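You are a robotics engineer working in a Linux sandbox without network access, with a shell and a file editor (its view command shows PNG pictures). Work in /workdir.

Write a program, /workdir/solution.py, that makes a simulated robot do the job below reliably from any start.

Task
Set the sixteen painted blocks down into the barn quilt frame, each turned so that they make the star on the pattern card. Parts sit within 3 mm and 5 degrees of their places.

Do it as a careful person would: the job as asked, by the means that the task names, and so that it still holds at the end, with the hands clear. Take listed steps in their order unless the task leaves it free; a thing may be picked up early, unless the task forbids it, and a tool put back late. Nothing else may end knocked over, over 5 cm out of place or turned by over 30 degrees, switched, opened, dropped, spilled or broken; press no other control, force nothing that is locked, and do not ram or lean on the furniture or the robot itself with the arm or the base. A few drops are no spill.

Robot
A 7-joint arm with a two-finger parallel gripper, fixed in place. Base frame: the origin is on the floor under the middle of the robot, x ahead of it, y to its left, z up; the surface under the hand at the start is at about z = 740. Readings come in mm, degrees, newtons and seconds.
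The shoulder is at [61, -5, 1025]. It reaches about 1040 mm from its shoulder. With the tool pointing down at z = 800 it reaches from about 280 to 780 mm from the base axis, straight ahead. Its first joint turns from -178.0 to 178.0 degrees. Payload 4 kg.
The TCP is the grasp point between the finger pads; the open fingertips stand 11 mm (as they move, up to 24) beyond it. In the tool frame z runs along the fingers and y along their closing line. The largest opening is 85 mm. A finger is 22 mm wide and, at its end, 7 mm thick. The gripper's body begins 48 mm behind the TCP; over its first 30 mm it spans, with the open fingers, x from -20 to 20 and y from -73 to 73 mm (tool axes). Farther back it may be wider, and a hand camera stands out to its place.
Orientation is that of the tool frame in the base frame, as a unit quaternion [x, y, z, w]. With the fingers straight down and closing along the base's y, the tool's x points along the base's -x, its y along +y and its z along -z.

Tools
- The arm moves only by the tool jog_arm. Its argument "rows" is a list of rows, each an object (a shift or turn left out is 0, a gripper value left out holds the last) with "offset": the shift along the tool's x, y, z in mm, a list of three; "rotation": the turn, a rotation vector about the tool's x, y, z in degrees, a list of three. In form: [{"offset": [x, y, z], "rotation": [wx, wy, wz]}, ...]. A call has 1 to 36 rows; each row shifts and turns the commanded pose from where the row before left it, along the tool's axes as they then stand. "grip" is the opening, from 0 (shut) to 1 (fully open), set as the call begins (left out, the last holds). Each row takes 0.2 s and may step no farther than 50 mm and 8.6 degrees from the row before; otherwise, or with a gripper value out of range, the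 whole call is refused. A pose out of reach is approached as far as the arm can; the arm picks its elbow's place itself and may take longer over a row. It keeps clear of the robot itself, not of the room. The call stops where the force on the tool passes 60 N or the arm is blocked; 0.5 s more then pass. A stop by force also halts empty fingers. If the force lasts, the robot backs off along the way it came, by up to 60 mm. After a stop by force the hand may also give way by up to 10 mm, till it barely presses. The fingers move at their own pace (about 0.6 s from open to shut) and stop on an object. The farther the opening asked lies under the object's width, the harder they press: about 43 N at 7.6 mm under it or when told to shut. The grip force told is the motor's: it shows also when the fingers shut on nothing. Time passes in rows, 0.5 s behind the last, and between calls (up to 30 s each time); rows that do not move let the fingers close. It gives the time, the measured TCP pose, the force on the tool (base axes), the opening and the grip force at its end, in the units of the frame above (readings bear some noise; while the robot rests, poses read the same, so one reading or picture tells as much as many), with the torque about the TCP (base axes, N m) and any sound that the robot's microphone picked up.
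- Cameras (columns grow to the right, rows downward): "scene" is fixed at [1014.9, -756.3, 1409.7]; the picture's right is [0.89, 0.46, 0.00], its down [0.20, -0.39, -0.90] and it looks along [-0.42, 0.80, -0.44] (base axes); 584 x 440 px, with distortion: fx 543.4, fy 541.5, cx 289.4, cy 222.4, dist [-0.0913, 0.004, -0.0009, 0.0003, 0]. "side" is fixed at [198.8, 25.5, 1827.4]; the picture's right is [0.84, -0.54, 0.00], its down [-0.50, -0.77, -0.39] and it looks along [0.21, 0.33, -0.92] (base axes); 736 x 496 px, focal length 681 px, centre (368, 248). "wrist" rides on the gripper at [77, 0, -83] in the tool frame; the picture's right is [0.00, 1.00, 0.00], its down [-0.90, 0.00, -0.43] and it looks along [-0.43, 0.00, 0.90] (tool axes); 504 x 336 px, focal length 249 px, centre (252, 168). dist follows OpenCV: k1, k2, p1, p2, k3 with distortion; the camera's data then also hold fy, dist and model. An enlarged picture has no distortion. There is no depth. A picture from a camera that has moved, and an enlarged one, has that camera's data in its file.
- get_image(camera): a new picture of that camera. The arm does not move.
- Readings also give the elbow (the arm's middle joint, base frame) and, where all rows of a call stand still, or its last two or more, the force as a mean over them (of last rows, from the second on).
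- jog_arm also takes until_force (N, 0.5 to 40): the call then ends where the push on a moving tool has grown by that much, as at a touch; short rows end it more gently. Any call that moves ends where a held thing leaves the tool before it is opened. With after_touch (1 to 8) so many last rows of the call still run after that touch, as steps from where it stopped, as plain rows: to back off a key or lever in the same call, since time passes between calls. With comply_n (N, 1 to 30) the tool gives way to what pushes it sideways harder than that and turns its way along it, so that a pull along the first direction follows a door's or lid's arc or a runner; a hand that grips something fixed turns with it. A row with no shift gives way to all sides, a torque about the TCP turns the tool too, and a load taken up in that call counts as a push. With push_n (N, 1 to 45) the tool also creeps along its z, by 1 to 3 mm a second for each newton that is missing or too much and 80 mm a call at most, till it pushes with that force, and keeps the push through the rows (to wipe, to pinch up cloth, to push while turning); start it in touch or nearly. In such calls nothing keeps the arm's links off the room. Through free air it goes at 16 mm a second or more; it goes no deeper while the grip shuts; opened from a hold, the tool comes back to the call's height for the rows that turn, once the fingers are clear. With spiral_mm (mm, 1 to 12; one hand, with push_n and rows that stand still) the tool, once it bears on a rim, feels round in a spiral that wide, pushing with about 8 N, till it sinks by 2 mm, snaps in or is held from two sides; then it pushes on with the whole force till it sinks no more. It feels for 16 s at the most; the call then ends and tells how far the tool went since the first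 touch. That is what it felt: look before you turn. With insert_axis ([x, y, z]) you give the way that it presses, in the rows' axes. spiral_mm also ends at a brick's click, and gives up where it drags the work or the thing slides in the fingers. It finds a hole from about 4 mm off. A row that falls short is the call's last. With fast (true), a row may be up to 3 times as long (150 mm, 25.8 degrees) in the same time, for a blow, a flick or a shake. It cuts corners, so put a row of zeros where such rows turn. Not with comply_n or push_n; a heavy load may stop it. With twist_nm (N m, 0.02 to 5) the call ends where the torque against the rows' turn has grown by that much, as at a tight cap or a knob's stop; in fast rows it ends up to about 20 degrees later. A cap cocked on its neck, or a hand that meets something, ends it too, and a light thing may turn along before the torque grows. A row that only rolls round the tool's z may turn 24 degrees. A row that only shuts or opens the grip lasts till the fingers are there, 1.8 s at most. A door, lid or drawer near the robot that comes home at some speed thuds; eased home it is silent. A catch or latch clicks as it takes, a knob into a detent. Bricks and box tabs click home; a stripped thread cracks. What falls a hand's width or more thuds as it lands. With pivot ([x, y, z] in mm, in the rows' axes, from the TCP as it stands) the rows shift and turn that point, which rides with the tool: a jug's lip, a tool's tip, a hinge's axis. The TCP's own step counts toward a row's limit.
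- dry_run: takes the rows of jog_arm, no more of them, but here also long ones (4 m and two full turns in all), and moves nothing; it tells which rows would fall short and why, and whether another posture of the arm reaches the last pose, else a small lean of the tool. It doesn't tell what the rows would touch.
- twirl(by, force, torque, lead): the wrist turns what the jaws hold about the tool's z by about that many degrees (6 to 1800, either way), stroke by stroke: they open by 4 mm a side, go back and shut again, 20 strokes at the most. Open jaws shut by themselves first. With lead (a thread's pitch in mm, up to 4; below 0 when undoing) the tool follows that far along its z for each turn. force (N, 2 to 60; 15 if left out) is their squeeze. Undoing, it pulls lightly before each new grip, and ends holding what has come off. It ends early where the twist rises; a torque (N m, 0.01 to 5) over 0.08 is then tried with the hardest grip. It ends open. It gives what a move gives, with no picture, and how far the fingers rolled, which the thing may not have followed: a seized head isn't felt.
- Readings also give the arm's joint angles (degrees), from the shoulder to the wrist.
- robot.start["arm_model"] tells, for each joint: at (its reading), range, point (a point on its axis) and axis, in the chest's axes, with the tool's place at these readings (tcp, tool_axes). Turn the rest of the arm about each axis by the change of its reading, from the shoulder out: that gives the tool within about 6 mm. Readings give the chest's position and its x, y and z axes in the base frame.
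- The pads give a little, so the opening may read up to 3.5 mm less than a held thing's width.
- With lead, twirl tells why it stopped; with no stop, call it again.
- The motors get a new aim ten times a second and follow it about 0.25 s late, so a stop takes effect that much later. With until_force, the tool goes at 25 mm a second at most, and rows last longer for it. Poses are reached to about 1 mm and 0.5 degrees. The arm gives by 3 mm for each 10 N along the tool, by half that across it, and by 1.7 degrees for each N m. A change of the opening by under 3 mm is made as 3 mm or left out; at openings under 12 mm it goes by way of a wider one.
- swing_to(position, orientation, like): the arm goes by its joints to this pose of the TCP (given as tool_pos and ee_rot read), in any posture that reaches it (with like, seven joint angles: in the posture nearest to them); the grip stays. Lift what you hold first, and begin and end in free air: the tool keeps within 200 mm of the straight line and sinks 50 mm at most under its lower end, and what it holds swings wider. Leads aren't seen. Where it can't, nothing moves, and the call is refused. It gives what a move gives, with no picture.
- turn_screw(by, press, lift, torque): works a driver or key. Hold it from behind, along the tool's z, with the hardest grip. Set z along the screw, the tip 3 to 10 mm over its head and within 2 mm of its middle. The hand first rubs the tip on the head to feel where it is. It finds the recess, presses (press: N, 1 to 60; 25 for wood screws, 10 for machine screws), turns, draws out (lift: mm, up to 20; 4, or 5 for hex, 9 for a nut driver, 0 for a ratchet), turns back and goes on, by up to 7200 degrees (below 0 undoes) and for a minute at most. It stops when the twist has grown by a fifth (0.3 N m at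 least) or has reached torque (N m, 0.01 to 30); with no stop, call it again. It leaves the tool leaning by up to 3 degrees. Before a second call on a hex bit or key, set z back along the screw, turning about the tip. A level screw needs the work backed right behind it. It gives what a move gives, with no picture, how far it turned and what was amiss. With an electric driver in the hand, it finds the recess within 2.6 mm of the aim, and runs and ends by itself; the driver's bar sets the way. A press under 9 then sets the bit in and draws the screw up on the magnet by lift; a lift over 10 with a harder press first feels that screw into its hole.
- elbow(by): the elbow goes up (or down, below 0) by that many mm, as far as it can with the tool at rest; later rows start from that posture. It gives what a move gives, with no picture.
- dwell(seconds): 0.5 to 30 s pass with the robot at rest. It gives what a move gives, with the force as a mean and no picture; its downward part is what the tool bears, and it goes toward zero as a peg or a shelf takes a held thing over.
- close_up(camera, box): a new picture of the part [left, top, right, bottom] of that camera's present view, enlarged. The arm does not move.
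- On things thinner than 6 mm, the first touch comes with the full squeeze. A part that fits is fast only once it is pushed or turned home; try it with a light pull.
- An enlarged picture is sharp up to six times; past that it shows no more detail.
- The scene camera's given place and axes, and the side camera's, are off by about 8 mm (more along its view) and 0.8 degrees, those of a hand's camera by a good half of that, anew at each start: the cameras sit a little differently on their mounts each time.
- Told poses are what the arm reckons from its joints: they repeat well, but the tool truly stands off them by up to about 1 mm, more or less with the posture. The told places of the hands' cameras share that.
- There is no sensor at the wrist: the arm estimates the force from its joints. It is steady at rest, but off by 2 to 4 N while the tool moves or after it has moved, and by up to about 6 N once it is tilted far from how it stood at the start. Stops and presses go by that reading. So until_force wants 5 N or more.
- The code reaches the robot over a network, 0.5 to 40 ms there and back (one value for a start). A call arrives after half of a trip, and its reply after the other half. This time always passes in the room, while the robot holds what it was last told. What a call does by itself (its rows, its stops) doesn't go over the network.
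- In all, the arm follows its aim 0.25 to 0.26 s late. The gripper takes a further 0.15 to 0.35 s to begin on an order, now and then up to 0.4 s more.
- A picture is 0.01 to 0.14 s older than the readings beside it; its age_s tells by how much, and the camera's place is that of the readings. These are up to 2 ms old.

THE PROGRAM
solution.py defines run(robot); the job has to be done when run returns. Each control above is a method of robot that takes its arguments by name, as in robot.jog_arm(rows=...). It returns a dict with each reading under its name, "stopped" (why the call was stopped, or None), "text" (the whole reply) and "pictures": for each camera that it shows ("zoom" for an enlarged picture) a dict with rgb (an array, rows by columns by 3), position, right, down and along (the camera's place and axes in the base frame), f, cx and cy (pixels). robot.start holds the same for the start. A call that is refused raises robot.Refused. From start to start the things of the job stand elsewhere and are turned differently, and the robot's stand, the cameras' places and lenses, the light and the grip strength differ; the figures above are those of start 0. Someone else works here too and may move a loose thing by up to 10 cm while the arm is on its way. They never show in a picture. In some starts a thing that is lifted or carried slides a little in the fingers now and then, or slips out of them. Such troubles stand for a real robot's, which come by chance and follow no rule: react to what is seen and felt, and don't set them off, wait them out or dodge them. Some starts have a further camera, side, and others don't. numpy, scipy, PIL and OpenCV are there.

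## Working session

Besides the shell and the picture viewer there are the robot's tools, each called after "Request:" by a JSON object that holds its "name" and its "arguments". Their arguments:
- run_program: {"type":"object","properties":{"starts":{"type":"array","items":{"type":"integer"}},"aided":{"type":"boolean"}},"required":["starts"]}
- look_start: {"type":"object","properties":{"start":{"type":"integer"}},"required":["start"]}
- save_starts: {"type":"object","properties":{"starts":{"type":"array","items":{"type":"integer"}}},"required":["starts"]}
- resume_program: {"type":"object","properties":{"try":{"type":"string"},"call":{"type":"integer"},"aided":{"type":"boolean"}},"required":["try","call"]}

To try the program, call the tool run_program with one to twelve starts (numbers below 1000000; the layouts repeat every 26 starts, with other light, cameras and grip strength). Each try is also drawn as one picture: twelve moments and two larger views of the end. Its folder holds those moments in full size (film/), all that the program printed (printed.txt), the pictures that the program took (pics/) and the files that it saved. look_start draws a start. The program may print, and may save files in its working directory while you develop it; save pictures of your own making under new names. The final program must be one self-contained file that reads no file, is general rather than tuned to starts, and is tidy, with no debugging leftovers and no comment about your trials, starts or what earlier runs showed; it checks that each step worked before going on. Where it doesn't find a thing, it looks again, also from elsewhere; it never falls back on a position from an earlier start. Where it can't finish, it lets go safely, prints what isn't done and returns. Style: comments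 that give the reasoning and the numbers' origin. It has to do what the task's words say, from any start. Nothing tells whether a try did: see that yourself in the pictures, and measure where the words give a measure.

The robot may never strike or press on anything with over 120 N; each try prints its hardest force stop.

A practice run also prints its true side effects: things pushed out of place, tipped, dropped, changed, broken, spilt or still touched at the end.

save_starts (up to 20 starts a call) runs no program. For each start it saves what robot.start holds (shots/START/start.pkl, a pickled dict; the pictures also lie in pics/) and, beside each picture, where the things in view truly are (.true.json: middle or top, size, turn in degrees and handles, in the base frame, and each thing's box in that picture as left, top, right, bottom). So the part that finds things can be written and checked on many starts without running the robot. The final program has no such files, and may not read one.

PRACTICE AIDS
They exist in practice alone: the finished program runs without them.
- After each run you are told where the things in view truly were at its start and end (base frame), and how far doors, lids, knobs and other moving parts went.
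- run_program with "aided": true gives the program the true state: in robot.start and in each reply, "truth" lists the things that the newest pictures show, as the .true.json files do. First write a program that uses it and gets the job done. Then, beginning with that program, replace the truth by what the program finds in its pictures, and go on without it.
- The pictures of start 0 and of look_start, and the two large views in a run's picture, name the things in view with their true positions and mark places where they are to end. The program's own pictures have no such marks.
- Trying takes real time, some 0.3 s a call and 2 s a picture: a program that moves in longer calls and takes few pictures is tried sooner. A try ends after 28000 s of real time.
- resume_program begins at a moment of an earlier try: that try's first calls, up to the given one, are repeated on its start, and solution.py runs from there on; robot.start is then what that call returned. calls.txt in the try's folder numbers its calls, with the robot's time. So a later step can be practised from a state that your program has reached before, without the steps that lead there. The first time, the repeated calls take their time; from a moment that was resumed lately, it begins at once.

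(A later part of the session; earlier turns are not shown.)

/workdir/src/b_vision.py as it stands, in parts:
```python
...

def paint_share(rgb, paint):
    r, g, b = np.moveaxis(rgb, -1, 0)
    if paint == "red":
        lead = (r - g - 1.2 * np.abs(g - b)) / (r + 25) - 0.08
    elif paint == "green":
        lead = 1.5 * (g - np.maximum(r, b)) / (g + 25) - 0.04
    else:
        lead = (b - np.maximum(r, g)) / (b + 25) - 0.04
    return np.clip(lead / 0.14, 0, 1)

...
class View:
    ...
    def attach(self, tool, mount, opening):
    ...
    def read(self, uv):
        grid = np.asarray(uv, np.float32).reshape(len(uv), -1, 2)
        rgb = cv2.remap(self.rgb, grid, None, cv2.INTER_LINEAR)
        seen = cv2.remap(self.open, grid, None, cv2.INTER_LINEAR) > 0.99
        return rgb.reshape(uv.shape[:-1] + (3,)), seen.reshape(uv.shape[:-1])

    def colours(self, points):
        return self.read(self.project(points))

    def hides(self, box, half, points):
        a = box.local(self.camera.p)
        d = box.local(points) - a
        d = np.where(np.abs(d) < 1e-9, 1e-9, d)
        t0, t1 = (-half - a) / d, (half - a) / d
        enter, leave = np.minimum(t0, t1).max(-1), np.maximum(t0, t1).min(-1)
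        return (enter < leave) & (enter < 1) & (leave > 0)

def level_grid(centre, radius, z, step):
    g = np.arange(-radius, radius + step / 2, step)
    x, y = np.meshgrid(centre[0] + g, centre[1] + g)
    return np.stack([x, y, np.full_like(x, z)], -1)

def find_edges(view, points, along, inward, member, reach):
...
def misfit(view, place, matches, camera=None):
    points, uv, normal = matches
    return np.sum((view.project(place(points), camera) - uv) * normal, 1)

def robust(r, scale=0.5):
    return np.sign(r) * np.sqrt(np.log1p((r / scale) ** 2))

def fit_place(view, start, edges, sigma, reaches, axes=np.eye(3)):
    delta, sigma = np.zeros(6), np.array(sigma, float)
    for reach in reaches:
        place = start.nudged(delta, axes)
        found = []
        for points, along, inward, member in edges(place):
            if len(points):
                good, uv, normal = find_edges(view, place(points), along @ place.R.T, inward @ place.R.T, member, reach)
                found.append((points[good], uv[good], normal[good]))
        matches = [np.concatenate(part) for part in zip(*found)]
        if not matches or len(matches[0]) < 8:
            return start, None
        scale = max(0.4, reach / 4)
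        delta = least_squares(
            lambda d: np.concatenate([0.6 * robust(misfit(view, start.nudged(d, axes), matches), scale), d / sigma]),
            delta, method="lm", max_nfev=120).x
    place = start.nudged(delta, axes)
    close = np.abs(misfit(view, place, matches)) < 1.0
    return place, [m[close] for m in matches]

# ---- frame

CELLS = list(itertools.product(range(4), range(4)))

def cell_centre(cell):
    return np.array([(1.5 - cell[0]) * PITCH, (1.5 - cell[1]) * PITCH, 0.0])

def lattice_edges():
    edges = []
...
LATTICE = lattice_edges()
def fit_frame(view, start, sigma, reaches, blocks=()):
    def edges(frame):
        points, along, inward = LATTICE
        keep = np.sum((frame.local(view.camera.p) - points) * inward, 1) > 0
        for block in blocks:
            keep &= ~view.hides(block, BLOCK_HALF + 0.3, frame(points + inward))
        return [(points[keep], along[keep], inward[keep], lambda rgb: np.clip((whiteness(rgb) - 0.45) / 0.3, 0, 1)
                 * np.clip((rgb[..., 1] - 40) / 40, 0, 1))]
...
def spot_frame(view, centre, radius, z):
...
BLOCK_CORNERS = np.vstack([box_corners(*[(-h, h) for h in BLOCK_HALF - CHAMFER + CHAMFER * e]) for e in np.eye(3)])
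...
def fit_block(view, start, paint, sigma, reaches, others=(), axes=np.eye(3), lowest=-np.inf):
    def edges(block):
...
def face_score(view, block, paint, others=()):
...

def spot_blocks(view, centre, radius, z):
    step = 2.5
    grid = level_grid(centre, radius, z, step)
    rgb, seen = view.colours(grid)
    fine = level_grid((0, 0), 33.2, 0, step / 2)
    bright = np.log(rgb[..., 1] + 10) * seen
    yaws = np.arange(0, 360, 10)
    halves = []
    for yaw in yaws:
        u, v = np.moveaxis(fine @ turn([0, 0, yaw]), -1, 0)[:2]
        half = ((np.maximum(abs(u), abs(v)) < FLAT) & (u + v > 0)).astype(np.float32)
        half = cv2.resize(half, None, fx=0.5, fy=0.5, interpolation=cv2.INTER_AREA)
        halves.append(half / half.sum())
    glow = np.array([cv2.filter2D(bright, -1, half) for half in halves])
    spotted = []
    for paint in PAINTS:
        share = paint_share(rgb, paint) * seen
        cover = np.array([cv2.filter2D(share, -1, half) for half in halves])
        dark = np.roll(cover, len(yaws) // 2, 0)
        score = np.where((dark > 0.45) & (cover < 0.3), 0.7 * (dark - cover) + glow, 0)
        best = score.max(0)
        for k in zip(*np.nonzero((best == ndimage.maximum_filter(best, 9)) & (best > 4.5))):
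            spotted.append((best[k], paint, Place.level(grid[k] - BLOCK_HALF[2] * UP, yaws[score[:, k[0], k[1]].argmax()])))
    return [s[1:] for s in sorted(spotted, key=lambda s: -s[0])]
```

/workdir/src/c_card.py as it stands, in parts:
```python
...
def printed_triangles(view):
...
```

View /workdir/tmp/a.png

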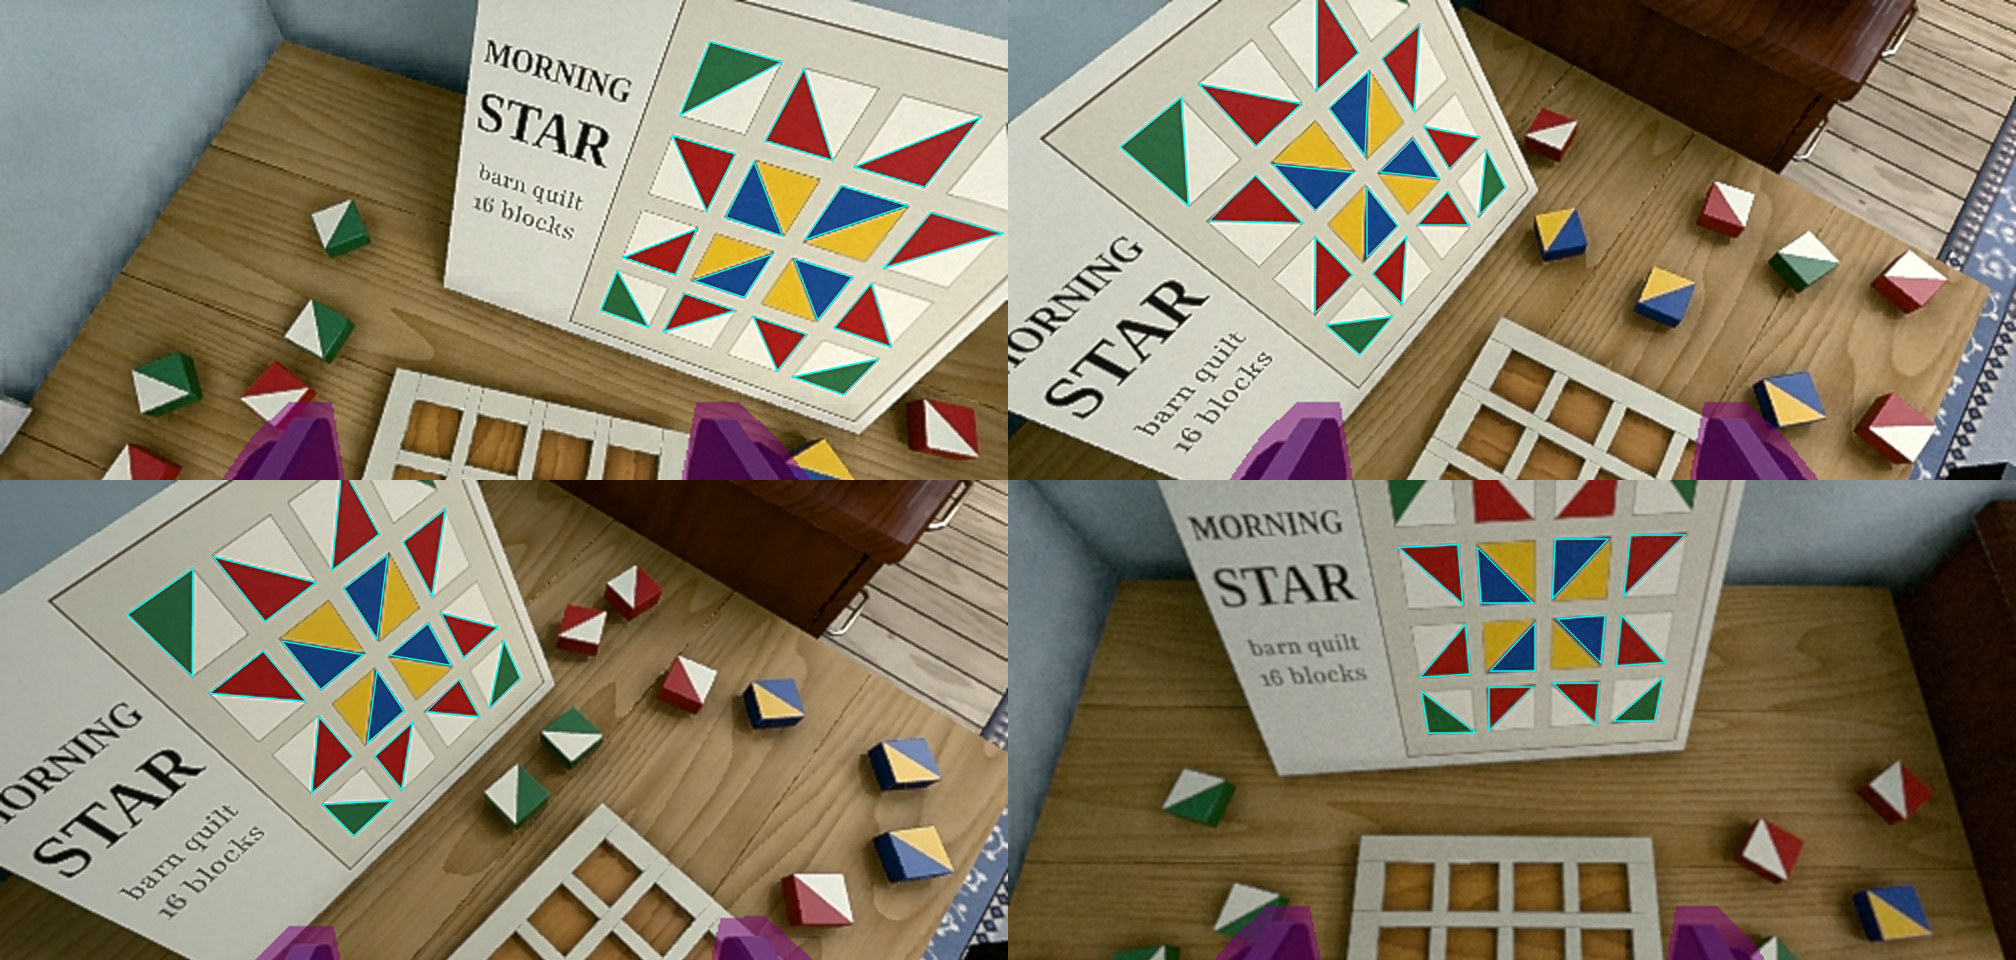

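```bash
cd /workdir && cp -r src src_old && cat > src/a_base.py <<'E'
import itertools
from collections import namedtuple

import cv2
import numpy as np
from scipy import ndimage
from scipy.optimize import least_squares
from scipy.spatial import ConvexHull
from scipy.spatial.transform import Rotation

TABLE_Z = 740.0
PITCH = 60.0
POCKET = 47.0
FRAME_HALF = 138.0
LATTICE_H = 21.0
POCKET_DEPTH = 7.0
BLOCK_HALF = np.array([23.0, 23.0, 11.0])
CHAMFER = 1.2
PAINTS = ("red", "green", "blue")
UP = np.array([0.0, 0.0, 1.0])
CELLS = list(itertools.product(range(4), range(4)))

def heading(deg):
    return np.array([np.cos(np.radians(deg)), np.sin(np.radians(deg)), 0.0])

def bearing(v):
    return float(np.degrees(np.arctan2(v[1], v[0])))

def wrap(deg, period=360.0):
    return (deg + period / 2) % period - period / 2

def turn(rotvec):
    return Rotation.from_rotvec(rotvec, degrees=True).as_matrix()

def apart(a, b):
    return float(np.hypot(a[0] - b[0], a[1] - b[1]))

def at_height(p, z):
    return np.array([p[0], p[1], z])

def box_corners(x, y, z):
    return np.array(list(itertools.product(x, y, z)), float)

def cell_centre(cell):
    return np.array([(1.5 - cell[0]) * PITCH, (1.5 - cell[1]) * PITCH, 0.0])

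class Place:
    def __init__(self, R, p):
        self.R, self.p = np.array(R, float), np.array(p, float)

    @staticmethod
    def level(p, yaw):
        return Place(turn([0, 0, yaw]), p)

    def __call__(self, points):
        return np.asarray(points, float) @ self.R.T + self.p

    def local(self, points):
        return (np.asarray(points, float) - self.p) @ self.R

    def __mul__(self, other):
        return Place(self.R @ other.R, self(other.p))

    def inverse(self):
        return Place(self.R.T, -self.R.T @ self.p)

    def shifted(self, by):
        return Place(self.R, self.p + by)

    def nudged(self, delta, axes=np.eye(3)):
        return Place(turn(axes @ delta[3:]) @ self.R, self.p + axes @ delta[:3])

    def gap(self, other):
        angle = Rotation.from_matrix(self.R.T @ other.R).magnitude()
        return float(np.linalg.norm(self.p - other.p)), float(np.degrees(angle))

    @property
    def yaw(self):
        return bearing(self.R[:, 0])

    @property
    def tilt(self):
        return float(np.degrees(np.arccos(np.clip(self.R[2, 2], -1, 1))))

Block = namedtuple("Block", "paint place")

# ---- arm

WRIST_BACK = 309.0
REACH = (255.0, 729.0)

def fingertip(opening):
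    return np.sqrt(57.0 ** 2 - (opening / 2 - 5) ** 2) - 32.0

def tool_at(position, yaw, lean=0.0):
    return Place(turn([0, 0, yaw]) @ turn([0, -lean, 0]) @ np.diag([1.0, -1.0, -1.0]), position)

def to_place(q):
    return Place(turn([q[4], q[5], 0.0]) @ tool_at(q[:3], q[3]).R, q[:3])

def to_coordinates(tool, near_yaw):
    axis = np.cross(-UP, tool.R[:, 2])
    sine = np.linalg.norm(axis)
    lean = axis * np.degrees(np.arctan2(sine, -tool.R[2, 2])) / max(sine, 1e-9)
    yaw = bearing(turn(-lean) @ tool.R[:, 0])
    return np.array([*tool.p, near_yaw + wrap(yaw - near_yaw), lean[0], lean[1]])

class Arm:
    def __init__(self, robot):
        self.robot = robot
        self.shoulder = np.add(robot.start["chest position"], [*robot.start["arm_model"]["point"][0][:2], 0.0])
        self.take_over(robot.start)

    def take_over(self, reply):
        self.reply = reply
        self.aim = to_coordinates(self.tool, self.azimuth(self.tool.p) + reply["joint angles"][6])

    @property
    def tool(self):
        return Place(Rotation.from_quat(self.reply["ee_rot"]).as_matrix(), self.reply["tool_pos"])

    @property
    def opening(self):
        return float(np.clip(self.reply["gripper_width"], 0, 85))

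    def azimuth(self, p):
        return bearing(p - self.shoulder)

    def roll(self, tool):
        return wrap(tool.yaw - self.azimuth(tool.p))

    def stretch(self, tool):
        return float(np.linalg.norm(tool((0, 0, -WRIST_BACK)) - self.shoulder))

    def reaches(self, tool):
        return REACH[0] < self.stretch(tool) < REACH[1]

    def path(self, goals, step):
        points = [self.aim]
        for goal in goals:
            a, b = points[-1], to_coordinates(goal, self.azimuth(goal.p))
            n = int(max(1, np.ceil(np.linalg.norm((b - a)[:3]) / step), np.ceil(np.linalg.norm((b - a)[3:]) / 8.0)))
            points += [a + (b - a) * (k + 1) / n for k in range(n)]
        return points

    def move(self, *goals, step=40.0, opening=None, **options):
        if opening is not None:
            options["grip"] = opening / 85
        points = self.path(goals, step)
        for k in range(0, len(points) - 1, 36):
            part = [to_place(q) for q in points[k:k + 37]]
            steps = [a.inverse() * b for a, b in zip(part, part[1:])]
            rows = [{"offset": s.p.tolist(), "rotation": Rotation.from_matrix(s.R).as_rotvec(degrees=True).tolist()}
                    for s in steps]
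            self.reply = self.robot.jog_arm(rows=rows, **options)
            self.aim = points[k + len(rows)]
            miss = to_coordinates(self.tool, self.aim[3]) - self.aim
            if self.reply["stopped"] or np.abs(miss).max() > 5:
                self.take_over(self.reply)
                return False
            self.aim = self.aim + 0.3 * miss
        return True

    def grip(self, opening):
        self.reply = self.robot.jog_arm(rows=[{}], grip=opening / 85)
E
python - <<'E'
import re
s=open('/workdir/src_old/b_vision.py').read()
s=s[s.index('def paint_share'):]
s=s.replace('''CELLS = list(itertools.product(range(4), range(4)))

def cell_centre(cell):
    return np.array([(1.5 - cell[0]) * PITCH, (1.5 - cell[1]) * PITCH, 0.0])

''','')
old=s[s.index('def fit_place'):s.index('# ---- frame')]
new='''Fit = namedtuple("Fit", "place matches share")

def fit_place(view, start, edges, sigma, reaches, axes=np.eye(3)):
    delta, sigma = np.zeros(6), np.array(sigma, float)
    for reach in reaches:
        place = start.nudged(delta, axes)
        found, expected = [], 0
        for points, along, inward, member in edges(place):
            if len(points):
                good, uv, normal = find_edges(view, place(points), along @ place.R.T, inward @ place.R.T, member, reach)
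                found.append((points[good], uv[good], normal[good]))
                expected += view.colours(place(points))[1].sum()
        matches = [np.concatenate(part) for part in zip(*found)]
        if not matches or len(matches[0]) < 12:
            return Fit(start, None, 0.0)
        scale = max(0.4, reach / 4)
        delta = least_squares(
            lambda d: np.concatenate([0.6 * robust(misfit(view, start.nudged(d, axes), matches), scale), d / sigma]),
            delta, method="lm", max_nfev=120).x
    place = start.nudged(delta, axes)
    close = np.abs(misfit(view, place, matches)) < 1.0
    return Fit(place, [m[close] for m in matches], close.sum() / max(expected, 1))

'''
s=s.replace(old,new)
s=s.replace('''def spot_blocks(view, centre, radius, z):
    step = 2.5
    grid = level_grid(centre, radius, z, step)
    rgb, seen = view.colours(grid)
    fine = level_grid((0, 0), 33.2, 0, step / 2)
''','''SPOT_STEP = 2.5

def spot_blocks(view, grid):
    rgb, seen = view.colours(grid)
    fine = level_grid((0, 0), 33.2, 0, SPOT_STEP / 2)
''')
s=s.replace("return [s[1:] for s in sorted","return [Block(*s[1:]) for s in sorted")
open('/workdir/src/b_vision.py','w').write('\n'+s)
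E
cat > src/d_plan.py <<'E'

# ---- planning

CARD_MIDDLE = np.array([0.0, 75.0, -60.0])
CARD_HALF = np.array([155.0, 225.0, 60.0])
CARD_MARGIN = 12.0
SEAT_H = BLOCK_HALF[2] - POCKET_DEPTH
TRAVEL_Z = TABLE_Z + LATTICE_H + SEAT_H + BLOCK_HALF[2] + 14
LOOK_BACK = 70.0

def hand_spheres(opening):
    half, tip = opening / 2, fingertip(opening)
    parts = [(box_corners((-7.5, -2.5, 2.5, 7.5), (-half - 3.5, half + 3.5), (tip - 3.5, tip - 11, tip - 19)), 3.5),
             (box_corners((0,), (-half - 6.5, half + 6.5), (tip - 14, tip - 24, tip - 34)), 6.5),
             (box_corners((0,), (-half - 12, half + 12), (tip - 56,)), 22),
             (box_corners((0,), (-52, -20, 20, 52), (-70, -95)), 24),
             ([(80, 0, -88), (-42, 0, -110)], 22),
             ([(60, -30, -150), (60, 30, -150)], 28),
             (box_corners((0,), (0,), (-130, -175, -220, -265, -310)), 50)]
    return np.vstack([np.c_[centres, np.full(len(centres), radius)] for centres, radius in parts])

BLOCK_SPHERES = np.c_[box_corners((-18, 0, 18), (-18, 0, 18), (-5, 5)), np.full(18, 6.5)]

def spheres_at(place, spheres):
    return np.c_[place(spheres[:, :3]), spheres[:, 3]]

def clearance(spheres, boxes):
    least = np.min(spheres[:, 2] - spheres[:, 3]) - TABLE_Z
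    for place, half in boxes:
        outside = np.abs(place.local(spheres[:, :3])) - half
        distance = np.linalg.norm(np.maximum(outside, 0), axis=1) + np.minimum(outside.max(1), 0)
        least = min(least, np.min(distance - spheres[:, 3]))
    return float(least)

def grip_on(side, lean, depth):
    tool = tool_at((0, 0, 0), side, lean)
    pads = tool(box_corners((-11, 11), (0,), (fingertip(2 * BLOCK_HALF[0]),)))
    pinch = pads.mean(0) - 6 * tool.R[:, 2]
    return tool.shifted(-at_height(pinch, pads[:, 2].min() + depth - BLOCK_HALF[2]))

def backed_off(tool):
    return tool.shifted(-LOOK_BACK * tool.R[:, 2])

def lifted(tool, block):
    return tool.shifted(UP * max(TRAVEL_Z - block(BLOCK_CORNERS)[:, 2].min(), 14))

Grasp = namedtuple("Grasp", "cost grip opening direct")

class Scene:
    def __init__(self, arm):
        self.arm = arm
        self.frame = self.card = None
        self.pattern = {}
        self.seated = set()
        self.loose = []
        self.table = []

    def target(self, cell):
        return self.frame * self.pattern[cell].place

    def open_cells(self):
        return [cell for cell in self.pattern if cell not in self.seated]

    def blocks(self, but=None):
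        return [self.target(cell) for cell in self.seated] + [b.place for b in self.loose if b is not but]

    def card_box(self):
        return Place(self.card.R, self.card(CARD_MIDDLE)), CARD_HALF

    def boxes(self, but=None, near=None):
        card, half = self.card_box()
        frame = (self.frame.shifted(-LATTICE_H / 2 * UP), np.array([FRAME_HALF, FRAME_HALF, LATTICE_H / 2]))
        return [(card, half + CARD_MARGIN), frame] + [
            (place, BLOCK_HALF) for place in self.blocks(but) if near is None or apart(place.p, near) < 190]

    def over_frame(self, points, margin=0.0):
        return np.abs(self.frame.local(points)[..., :2]).max(-1) < FRAME_HALF + margin

    def strain(self, tool):
        roll, stretch = abs(self.arm.roll(tool)), self.arm.stretch(tool)
        if roll > 165 or not self.arm.reaches(tool):
            return np.inf
        return (roll / 100) ** 3 + max(0, stretch - 705) / 8 + max(0, 280 - stretch) / 10

    def overhang(self, spheres):
        corners = self.card(box_corners((-CARD_HALF[0],), CARD_MIDDLE[1] + CARD_HALF[1] * np.array([-1, 1]), (0,)))
        sides = ConvexHull(np.vstack([self.table, corners, self.arm.shoulder])[:, :2]).equations
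        return max(0.0, np.max((spheres[:, :2] @ sides[:, :2].T + sides[:, 2]).max(1) + spheres[:, 3]) - 65)

    def grasps(self, block):
        boxes = self.boxes(block, block.place.p)
        options = [(0, lean, 11 + lean ** 2 / 200) for lean in (0, 6, -6, 12, -12, 18)]
        options += [(skew, lean, 18) for skew in (0, 10, -10, 20, -20) for lean in range(-18, 55, 6)]
        found = []
        for side, (skew, lean, depth) in itertools.product(range(0, 360, 90), options):
            direct = depth < 18
            grip = grip_on(side + skew, lean, depth)
            tool = block.place * grip
            stops = (tool, backed_off(tool), lifted(tool, block.place))
            cost = max(self.strain(stop) for stop in stops) + abs(lean) / 6 + abs(skew) / 3
            if cost == np.inf:
                continue
            width = 2 * BLOCK_HALF[0] * np.abs(heading(skew)).sum()
            for play, worry in ((16, 0), (10, 1), (4, 4)):
                hand = hand_spheres(width + play)
                swept = np.vstack([spheres_at(tool.shifted(-back * tool.R[:, 2]), hand) for back in (0, 20, 45, LOOK_BACK)]
                                  + [spheres_at(stops[2], hand)])
                room = clearance(swept, boxes)
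                if room > (1.5 if worry < 4 else -1):
                    worry += max(0, 4 - room) / 2 + self.overhang(swept) / 8
                    found.append(Grasp(cost + worry, grip, width + play, direct))
                    break
        return sorted(found, key=lambda grasp: grasp.cost)

    def placing_cost(self, place, grip, but):
        tool = place * grip
        stops = (tool, lifted(tool, place), backed_off(tool))
        cost = max(self.strain(stop) for stop in stops)
        if cost == np.inf:
            return cost
        swept = np.vstack([spheres_at(stop, hand_spheres(2 * BLOCK_HALF[0])) for stop in stops])
        return cost if clearance(swept, self.boxes(but, place.p)) > 0 else np.inf

    def best_cell(self, block, grip):
        costs = [(self.placing_cost(self.target(cell), grip, block), cell) for cell in self.open_cells()
                 if self.pattern[cell].paint == block.paint
                 and all(other is block or apart(other.place.p, self.target(cell).p) > PITCH - 3 for other in self.loose)]
        return min(costs, default=(np.inf, None))

    def direct_grasp(self, block, grasps):
        costs = [(grasp.cost + self.best_cell(block, grasp.grip)[0], grasp) for grasp in grasps if grasp.direct]
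        cost, grasp = min(costs, key=lambda c: c[0], default=(np.inf, None))
        return grasp if cost < np.inf else None

    def parking_place(self, block, grip):
        card, half = self.card_box()
        sides = ConvexHull(np.array(self.table)[:, :2]).equations
        spots = level_grid(self.frame.p, 500, TABLE_Z + BLOCK_HALF[2], 20).reshape(-1, 3)
        good = (spots[:, :2] @ sides[:, :2].T + sides[:, 2]).max(1) < 5
        good &= ~self.over_frame(spots, 55) & ((np.abs(card.local(spots)) - half).max(1) > 70)
        for place in self.blocks(block):
            good &= np.linalg.norm((spots - place.p)[:, :2], axis=1) > 85
        radius = np.linalg.norm((spots - self.arm.shoulder)[:, :2], axis=1)
        costs = 3 * np.maximum(abs(radius - 530) - 110, 0) + np.linalg.norm(spots - block.place.p, axis=1)
        for k in np.argsort(costs):
            for roll in (0, 30, -30, 60, -60) if good[k] else ():
                place = Place.level(spots[k], self.arm.azimuth(spots[k]) + roll - grip.yaw)
                if self.placing_cost(place, grip, block) < np.inf:
                    return place
        return None

    def route(self, goal, opening, held=None):
        spheres = hand_spheres(opening)
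        if held is not None:
            spheres = np.vstack([spheres, spheres_at(held, BLOCK_SPHERES)])
        here, boxes = self.arm.tool, self.boxes()
        floor = min(TRAVEL_Z - 6, *(np.min(spheres_at(end, spheres) @ (0, 0, 1, -1)) - 3 for end in (here, goal)))
        room = min(5, *(clearance(spheres_at(end, spheres), boxes) - 2 for end in (here, goal)))
        slack = max(0, *(max(REACH[0] - s, s - REACH[1]) + 2 for s in map(self.arm.stretch, (here, goal))))

        def free(goals):
            tools = [to_place(q) for q in self.arm.path(goals, 20)]
            if not all(REACH[0] - slack < self.arm.stretch(tool) < REACH[1] + slack for tool in tools):
                return False
            swept = np.vstack([spheres_at(tool, spheres) for tool in tools])
            return np.min(swept @ (0, 0, 1, -1)) > floor and clearance(swept, boxes) > room

        if free([goal]):
            return [goal]
        a, b = self.arm.path([goal], np.inf)[0], to_coordinates(goal, self.arm.azimuth(goal.p))
        chance = np.random.default_rng(0)
        for spread in np.linspace(20, 260, 400):
            vias = []
            for share in np.sort(chance.random(1 if spread < 120 else 2)):
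                q = a + (b - a) * share
                q[:3] += spread * chance.uniform((-1, -1, 0), (1, 1, 0.4))
                q[3:] = (a + (b - a) * np.clip(share + chance.normal(0, 0.3), 0, 1))[3:]
                vias.append(to_place(q))
            if all(abs(self.arm.roll(via)) < 170 for via in vias) and free(vias + [goal]):
                return vias + [goal]
        return None
E
cat > src/e_job.py <<'E'

# ---- job

SQUEEZE = 34.0
RELEASE = 50.0

class GiveUp(Exception):
    pass

class Job:
    def __init__(self, robot):
        self.robot = robot
        self.arm = Arm(robot)
        self.scene = Scene(self.arm)
        self.mount = Place(np.array([(0, 1, 0), (-0.9026, 0, -0.4305), (-0.4305, 0, 0.9026)]).T, (77, 0, -83))
        self.gains = np.ones(3)
        self.held = None

    # -- looking

    def snap(self):
        picture = self.robot.get_image(camera="wrist")["pictures"]["wrist"]
        return picture, self.arm.tool, self.arm.opening

    def develop(self, shot):
        picture, tool, opening = shot
        return View(picture, self.gains).attach(tool, self.mount, opening)

    def look(self):
        return self.develop(self.snap())

    def hub(self, z, roll=0.0, lean=0.0):
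        arm, p = self.arm, self.scene.frame.p
        azimuth = arm.azimuth(p)
        spot = arm.shoulder + heading(azimuth) * np.clip(apart(p, arm.shoulder), 480, 620)
        return tool_at(at_height(spot, z), azimuth + roll, lean)

    def rise(self):
        arm = self.arm
        tool = arm.tool
        radius = np.clip(apart(tool.p, arm.shoulder), 330, 600)
        spot = arm.shoulder + heading(arm.azimuth(tool.p)) * radius
        arm.move(Place(tool.R, at_height(spot, 1050)), opening=85)

    def find_frame(self):
        views = [View(picture) for picture in self.robot.start["pictures"].values()]
        ahead = self.arm.shoulder + 400 * heading(self.arm.azimuth(self.arm.tool.p))
        self.rise()
        score, frame = max((spot_frame(view, ahead, 800, TABLE_Z + LATTICE_H) for view in views), key=lambda s: s[0])
        self.scene.frame = frame

    def straighten(self):
        hub = self.hub(1050)
        self.arm.move(hub)
        try:
            self.arm.take_over(self.robot.swing_to(
                position=hub.p.tolist(), orientation=Rotation.from_matrix(hub.R).as_quat().tolist(),
                like=[self.arm.azimuth(hub.p), 25, 0, 75, 0, 80, 0]))
        except self.robot.Refused:
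            pass

    def panorama(self):
        shots = []
        for roll in (-75, 0, 75):
            self.arm.move(self.hub(1130, roll, 48))
            shots.append(self.snap())
        return shots

    def calibrate(self, shots):
        scene = self.scene
        views = [self.develop(shot) for shot in shots]
        score, frame = max((spot_frame(view, scene.frame.p, 300, TABLE_Z + LATTICE_H) for view in views[:3]), key=lambda s: s[0])
        scene.frame = frame
        for roll in (135, 45, -45, -135):
            self.arm.move(tool_at(at_height(frame.p, 950), self.arm.azimuth(frame.p) + roll))
            shots = shots + [self.snap()]
            views.append(self.develop(shots[-1]))
        fits = [(view, fit_frame(view, frame, (15, 15, 6, 1, 1, 3), (12, 6, 3, 2))) for view in views]
        sightings = [(view, fit.matches) for view, fit in fits if fit.share > 0.5]
        self.mount, scene.frame = calibrate(sightings, self.mount, frame)
        rgb, seen = self.develop(shots[-1]).colours(scene.frame(LATTICE[0] + 6 * LATTICE[2]))
        white = np.median(rgb[seen], 0)
        self.gains = (1, 1, 0.91) * white[1:2] / white
        return [self.develop(shot) for shot in shots]

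    def read_card(self, views):
        scene = self.scene
        for attempt in range(6):
            readings = [reading for reading in map(read_card, views) if reading]
            if readings:
                break
            view, triangles = max(((view, printed_triangles(view)) for view in views), key=lambda v: len(v[1]))
            roll = (-130, 130, -40, 40)[attempt % 4]
            if len(triangles) >= 4:
                middle = (np.median([corners.mean(0) for _, corners in triangles], 0) - view.centre) / view.focal
                roll = wrap(bearing(view.camera.R @ (*middle, 1)) - self.arm.azimuth(scene.frame.p))
            self.arm.move(self.hub(1130, np.clip(roll, -140, 140), 52 + 2 * attempt))
            views = [self.look()]
        else:
            raise GiveUp("the pattern card could not be read")
        scene.card, pattern = readings[0]
        scene.frame = Place.level(scene.frame.p, scene.card.yaw + wrap(scene.frame.yaw - scene.card.yaw, 90))
        for cell in CELLS:
            paint, place = min(pattern, key=lambda printed: apart(printed[1].p, cell_centre(cell)))
            scene.pattern[cell] = Block(paint, place.shifted(SEAT_H * UP))

    def identify(self, view, rough, others):
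        scene = self.scene
        resting = fit_block(view, rough.place, rough.paint, (6, 6, 0.2, 0.1, 0.1, 8), (5, 3, 1.5), others)
        fit = resting
        if np.linalg.norm(rough.place.p - view.camera.p) < 330:
            free = fit_block(view, resting.place, rough.paint, (10, 10, 10, 15, 15, 10), (8, 4, 2, 1.5), others)
            if free.share > resting.share + 0.1 or free.place.tilt > 5 or abs(free.place.p[2] - resting.place.p[2]) > 3.5:
                fit = free
        if fit.share > 0.55 and (face_score(view, fit.place, rough.paint, others) or 0) > 0.7:
            return Block(rough.paint, fit.place)
        return None

    def note_blocks(self, view, centre, radius):
        scene = self.scene
        grid = level_grid(centre, radius, TABLE_Z + 2 * BLOCK_HALF[2], SPOT_STEP)
        grid[scene.over_frame(grid), 2] = scene.frame.p[2] + SEAT_H + BLOCK_HALF[2]
        found = []
        for rough in spot_blocks(view, grid):
            known = found + [Block(None, scene.target(cell)) for cell in scene.seated]
            if view.hides(*scene.card_box(), rough.place.p) or any(apart(b.place.p, rough.place.p) < 8 for b in known):
                continue
            block = self.identify(view, rough, [p for p in scene.blocks() if apart(p.p, rough.place.p) > 40])
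            if block and all(np.linalg.norm(b.place.p - block.place.p) > 18 for b in known):
                found.append(block)
        scene.loose = [b for b in scene.loose if all(apart(b.place.p, new.place.p) > 25 for new in found)]
        for block in found:
            cell = next((cell for cell in scene.open_cells() if self.is_seated(block, cell)), None)
            if cell:
                scene.seated.add(cell)
            else:
                scene.loose.append(block)
            if not scene.over_frame(block.place.p):
                scene.table.append(block.place.p)
        return found

    def is_seated(self, block, cell):
        distance, angle = block.place.gap(self.scene.target(cell))
        return block.paint == self.scene.pattern[cell].paint and distance < 2.5 and angle < 4

    def track_frame(self, view, hidden=()):
        scene = self.scene
        fit = fit_frame(view, scene.frame, (3, 3, 1, 0.2, 0.2, 1), (6, 3, 2), scene.blocks() + list(hidden))
        if fit.share < 0.6:
            return None
        scene.frame = Place.level(at_height(fit.place.p, scene.frame.p[2]), fit.place.yaw)
        return fit.place

    # -- handling

    def holding(self):
        return 2 * BLOCK_HALF[0] - 4 < self.arm.opening < 64

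    def travel(self, goal, opening=None):
        held = self.held.place if self.held else None
        goals = self.scene.route(goal, max(self.arm.opening, opening or 0), held)
        return bool(goals) and self.arm.move(*goals, opening=opening)

    def choose(self, block):
        scene = self.scene
        grasps = scene.grasps(block)
        return scene.direct_grasp(block, grasps) or next(
            (grasp._replace(direct=False) for grasp in grasps[:8] if scene.parking_place(block, grasp.grip)), None)

    def pick(self, block, grasp):
        arm, scene = self.arm, self.scene
        if not self.travel(backed_off(block.place * grasp.grip), grasp.opening):
            return False
        scene.loose.remove(block)
        found = self.note_blocks(self.look(), block.place.p, 140)
        same = [b for b in found if b.paint == block.paint and max(b.place.gap(block.place)) < 12 and b in scene.loose]
        if not same:
            return False
        block = same[0]
        tool = block.place * grasp.grip
        scene.loose.remove(block)
        if not arm.move(tool.shifted(-35 * tool.R[:, 2]), tool, until_force=14):
            arm.move(backed_off(tool))
            return False
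        arm.grip(SQUEEZE)
        self.held = Block(block.paint, arm.tool.inverse() * block.place)
        return self.holding() and arm.move(lifted(tool, block.place), step=20) and self.holding()

    def see_held(self, view):
        fit = fit_block(view, view.tool * self.held.place, self.held.paint, (3, 1, 2, 1, 5, 1), (12, 6, 3, 2), axes=view.tool.R)
        if fit.share < 0.5:
            return None
        self.held = Block(self.held.paint, view.tool.inverse() * fit.place)
        return fit.place

    def insert(self, cell):
        arm, scene = self.arm, self.scene
        for attempt in range(4):
            target = scene.target(cell)
            if not self.travel(lifted(target * self.held.place.inverse(), target)) or not self.holding():
                return False
            view = self.look()
            block = self.see_held(view)
            frame = block and self.track_frame(view, [block])
            if not frame:
                return False
            seat = Place.level((frame * scene.pattern[cell].place).p, scene.target(cell).yaw) * self.held.place.inverse()
            brink = seat.shifted((POCKET_DEPTH + 4) * UP)
            arm.move(brink, step=10, until_force=14)
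            for _ in range(3):
                if apart(arm.tool.p, brink.p) < 0.4 and arm.tool.gap(brink)[1] < 0.4:
                    break
                arm.take_over(arm.reply)
                arm.move(brink)
            arm.move(seat, step=2, until_force=16)
            if not self.holding():
                return False
            if arm.tool.p[2] - seat.p[2] < 3:
                self.let_go(RELEASE)
                return True
            arm.move(lifted(seat, target), step=10)
        return False

    def let_go(self, opening):
        arm = self.arm
        arm.grip(opening)
        self.held = None
        arm.move(arm.tool.shifted(20 * UP), backed_off(arm.tool), step=15)

    def park(self):
        arm, scene = self.arm, self.scene
        grip = self.held.place.inverse()
        place = scene.parking_place(Block(self.held.paint, arm.tool * self.held.place), grip)
        if place is None or not self.travel(lifted(place * grip, place)) or not self.holding():
            return False
        arm.move((place * grip).shifted(-1 * UP), step=5, until_force=8)
        self.let_go(arm.opening + 16)
        self.note_blocks(self.look(), place.p, 100)
        return True

    def handle_next(self):
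        scene = self.scene
        order = sorted(scene.loose, key=lambda b: (not scene.over_frame(b.place.p, 20), abs(apart(b.place.p, self.arm.shoulder) - 450)))
        block, grasp = next(((b, g) for b in order for g in [self.choose(b)] if g), (None, None))
        if not block:
            raise GiveUp("no block within reach")
        if self.pick(block, grasp):
            cell = scene.best_cell(self.held, self.held.place.inverse())[1] if grasp.direct else None
            if cell and self.insert(cell):
                view = self.look()
                self.track_frame(view, [scene.target(cell)])
                self.note_blocks(view, scene.target(cell).p, 60)
            elif self.holding():
                self.park()
        if self.held:
            self.held = None
            self.arm.move(self.arm.tool.shifted(80 * UP), opening=60)
            self.note_blocks(self.look(), self.arm.tool.p, 140)

    def work(self):
        scene = self.scene
        self.find_frame()
        self.straighten()
        views = self.calibrate(self.panorama())
        self.read_card(views[:3])
        scene.table.append(scene.frame.p)
        for view in views:
            self.note_blocks(view, scene.frame.p, 620)
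        for _ in range(40):
            if not scene.open_cells():
                break
            self.handle_next()
        self.travel(self.hub(950), 85)
        self.look()

def run(robot):
    job = Job(robot)
    try:
        job.work()
    except GiveUp as reason:
        print("Not done:", reason)
E
cat > src/z_debug.py <<'E'

# ======== development wrapper (not part of the final program)
import time, pickle, functools
np.set_printoptions(precision=1, suppress=True, linewidth=200)
_LOG = open('dev.txt', 'w'); _SHOTS = []; _J = []
def log(*a):
    print(*a, file=_LOG); _LOG.flush()
def _fmt(x):
    if isinstance(x, Place): return 'P(%s y%.1f t%.1f)' % (x.p, x.yaw, min(x.tilt, 180 - x.tilt))
    if isinstance(x, Block): return '%s:%s' % (x.paint, _fmt(x.place))
    if isinstance(x, Grasp): return 'G(c%.1f %s o%d d%d)' % (x.cost, _fmt(x.grip), x.opening, x.direct)
    if isinstance(x, Fit): return 'F(%s s%.2f)' % (_fmt(x.place), x.share)
    if isinstance(x, (list, tuple)): return '[' + ', '.join(map(_fmt, x)) + ']'
    if isinstance(x, View): return 'view'
    if isinstance(x, float): return '%.1f' % x
    return str(x)[:60]
def _trace(cls, name, extra=None, before=False):
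    f = getattr(cls, name, None)
    if f is None: return
    @functools.wraps(f)
    def g(self, *a, **k):
        t = time.process_time()
        if before: log('>', name, _fmt(a))
        r = f(self, *a, **k)
        log(' ', name, '' if before else _fmt(a), k or '', '->', _fmt(r), extra(self, a, r) if extra else '', 'cpu%.1f' % (time.process_time() - t) if time.process_time() - t > .5 else '')
        return r
    setattr(cls, name, g)
def _arm(self, a, r):
    y = self.reply
    return 't%.0f err%s F%s w%.1f j%s %s %s' % (y['t'], (self.tool.p - a[-1].p) if isinstance(a[-1], Place) else '', np.array(y['ft_force']), y['gripper_width'], np.round(y['joint angles']).astype(int), y['stopped'] or '', y.get('sound') or y.get('sounds') or '')
_trace(Arm, 'move', _arm); _trace(Arm, 'grip', _arm)
for _n in ('pick', 'insert', 'park', 'survey', 'recover', 'inspect', 'refind_frame', 'set_upright'): _trace(Job, _n, before=True)
for _n in ('note_blocks', 'track_frame'): _trace(Job, _n)
_trace(Job, 'see_held', lambda s, a, r: _fmt(s.held))
_trace(Job, 'read_card', lambda s, a, r: _fmt([s.scene.card, s.scene.frame, s.mount]) + str(s.gains))
_snap = Job.snap
def _snap2(self):
    s = _snap(self); log('  shot', len(_SHOTS))
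    _SHOTS.append(dict(pic={k: v for k, v in s[0].items()}, R=s[1].R, p=s[1].p, opening=s[2], truth=self.arm.reply.get('truth'), t=self.arm.reply['t'],
        mount=(self.mount.R, self.mount.p), gains=self.gains, frame=self.scene.frame and (self.scene.frame.R, self.scene.frame.p), card=self.scene.card and (self.scene.card.R, self.scene.card.p),
        held=self.held and (self.held.paint, self.held.place.R, self.held.place.p), blocks=[(b.R, b.p) for b in self.scene.blocks()]))
    return s
Job.snap = _snap2
_init = Job.__init__
def _init2(self, robot):
    _init(self, robot); _J.append(self)
Job.__init__ = _init2
_run = run
def run(robot):
    try:
        _run(robot)
    finally:
        pickle.dump(_SHOTS, open('shots.pkl', 'wb'))
        print('seated', len(_J[0].scene.seated), 'loose', len(_J[0].scene.loose), 't', _J[0].arm.reply['t'], 'shots', len(_SHOTS))
E
cat > build.sh <<'E'
#!/bin/bash
cd /workdir; cat src/a_base.py src/b_vision.py src/c_card.py src/d_plan.py src/e_job.py > solution.py
[ "$1" = final ] || cat src/z_debug.py >> solution.py
[ -n "$2" ] && cat $2 >> solution.py
python -m py_compile solution.py && wc -l solution.py
E
chmod +x build.sh; rm src/x_collect.py; ./build.sh dev
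```

```text
983 solution.py
```

Request:
{"name": "run_program", "arguments": {"starts": [13]}}

```text
start 13: the program ran to its end; ended at 104 s after 73 calls; force stops 0; side effects: none; picture: runs/007_start13/film.png
truly, at the start (base frame, mm): barn quilt frame middle [410.0, 174.0, 750.0], turned 86.0 degrees; quilt block middle [285.0, -125.0, 751.0], turned 48.0 degrees; quilt block middle [468.0, -184.0, 751.0], turned -135.0 degrees; quilt block middle [354.0, 386.0, 751.0], turned -104.0 degrees; quilt block middle [333.0, -206.0, 751.0], turned -135.0 degrees; quilt block middle [490.0, 430.0, 751.0], turned 63.0 degrees; quilt block middle [269.0, 464.0, 751.0], turned 163.0 degrees; quilt block middle [550.0, -145.0, 751.0], turned 13.0 degrees; quilt block middle [383.0, 568.0, 751.0], turned -13.0 degrees; quilt block middle [680.0, -129.0, 751.0], turned -64.0 degrees; quilt block middle [666.0, -209.0, 751.0], turned 167.0 degrees; quilt block middle [332.0, -28.0, 751.0], turned 40.0 degrees; quilt block middle [551.0, 516.0, 751.0], turned -159.0 degrees; quilt block middle [606.0, 71.0, 751.0], turned 173.0 degrees; quilt block middle [391.0, 484.0, 751.0], turned -75.0 degrees; quilt block middle [638.0, 444.0, 751.0], turned -51.0 degrees
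truly, at the end (base frame, mm): barn quilt frame middle [410.0, 174.0, 750.0], turned 86.0 degrees; quilt block middle [285.0, -125.0, 751.0], turned 48.0 degrees; quilt block middle [382.0, 205.0, 765.0], turned 176.0 degrees; quilt block middle [354.0, 386.0, 751.0], turned -104.0 degrees; quilt block middle [333.0, -206.0, 751.0], turned -135.0 degrees; quilt block middle [490.0, 430.0, 751.0], turned 63.0 degrees; quilt block middle [269.0, 464.0, 751.0], turned 163.0 degrees; quilt block middle [550.0, -145.0, 751.0], turned 13.0 degrees; quilt block middle [383.0, 568.0, 751.0], turned -13.0 degrees; quilt block middle [680.0, -129.0, 751.0], turned -64.0 degrees; quilt block middle [666.0, -209.0, 751.0], turned 167.0 degrees; quilt block middle [332.0, -28.0, 751.0], turned 40.0 degrees; quilt block middle [551.0, 516.0, 751.0], turned -159.0 degrees; quilt block middle [606.0, 71.0, 751.0], turned 173.0 degrees; quilt block middle [391.0, 484.0, 751.0], turned -75.0 degrees; quilt block middle [638.0, 444.0, 751.0], turned -51.0 degrees
seated 1 loose 15 t 104.3 shots 11
```

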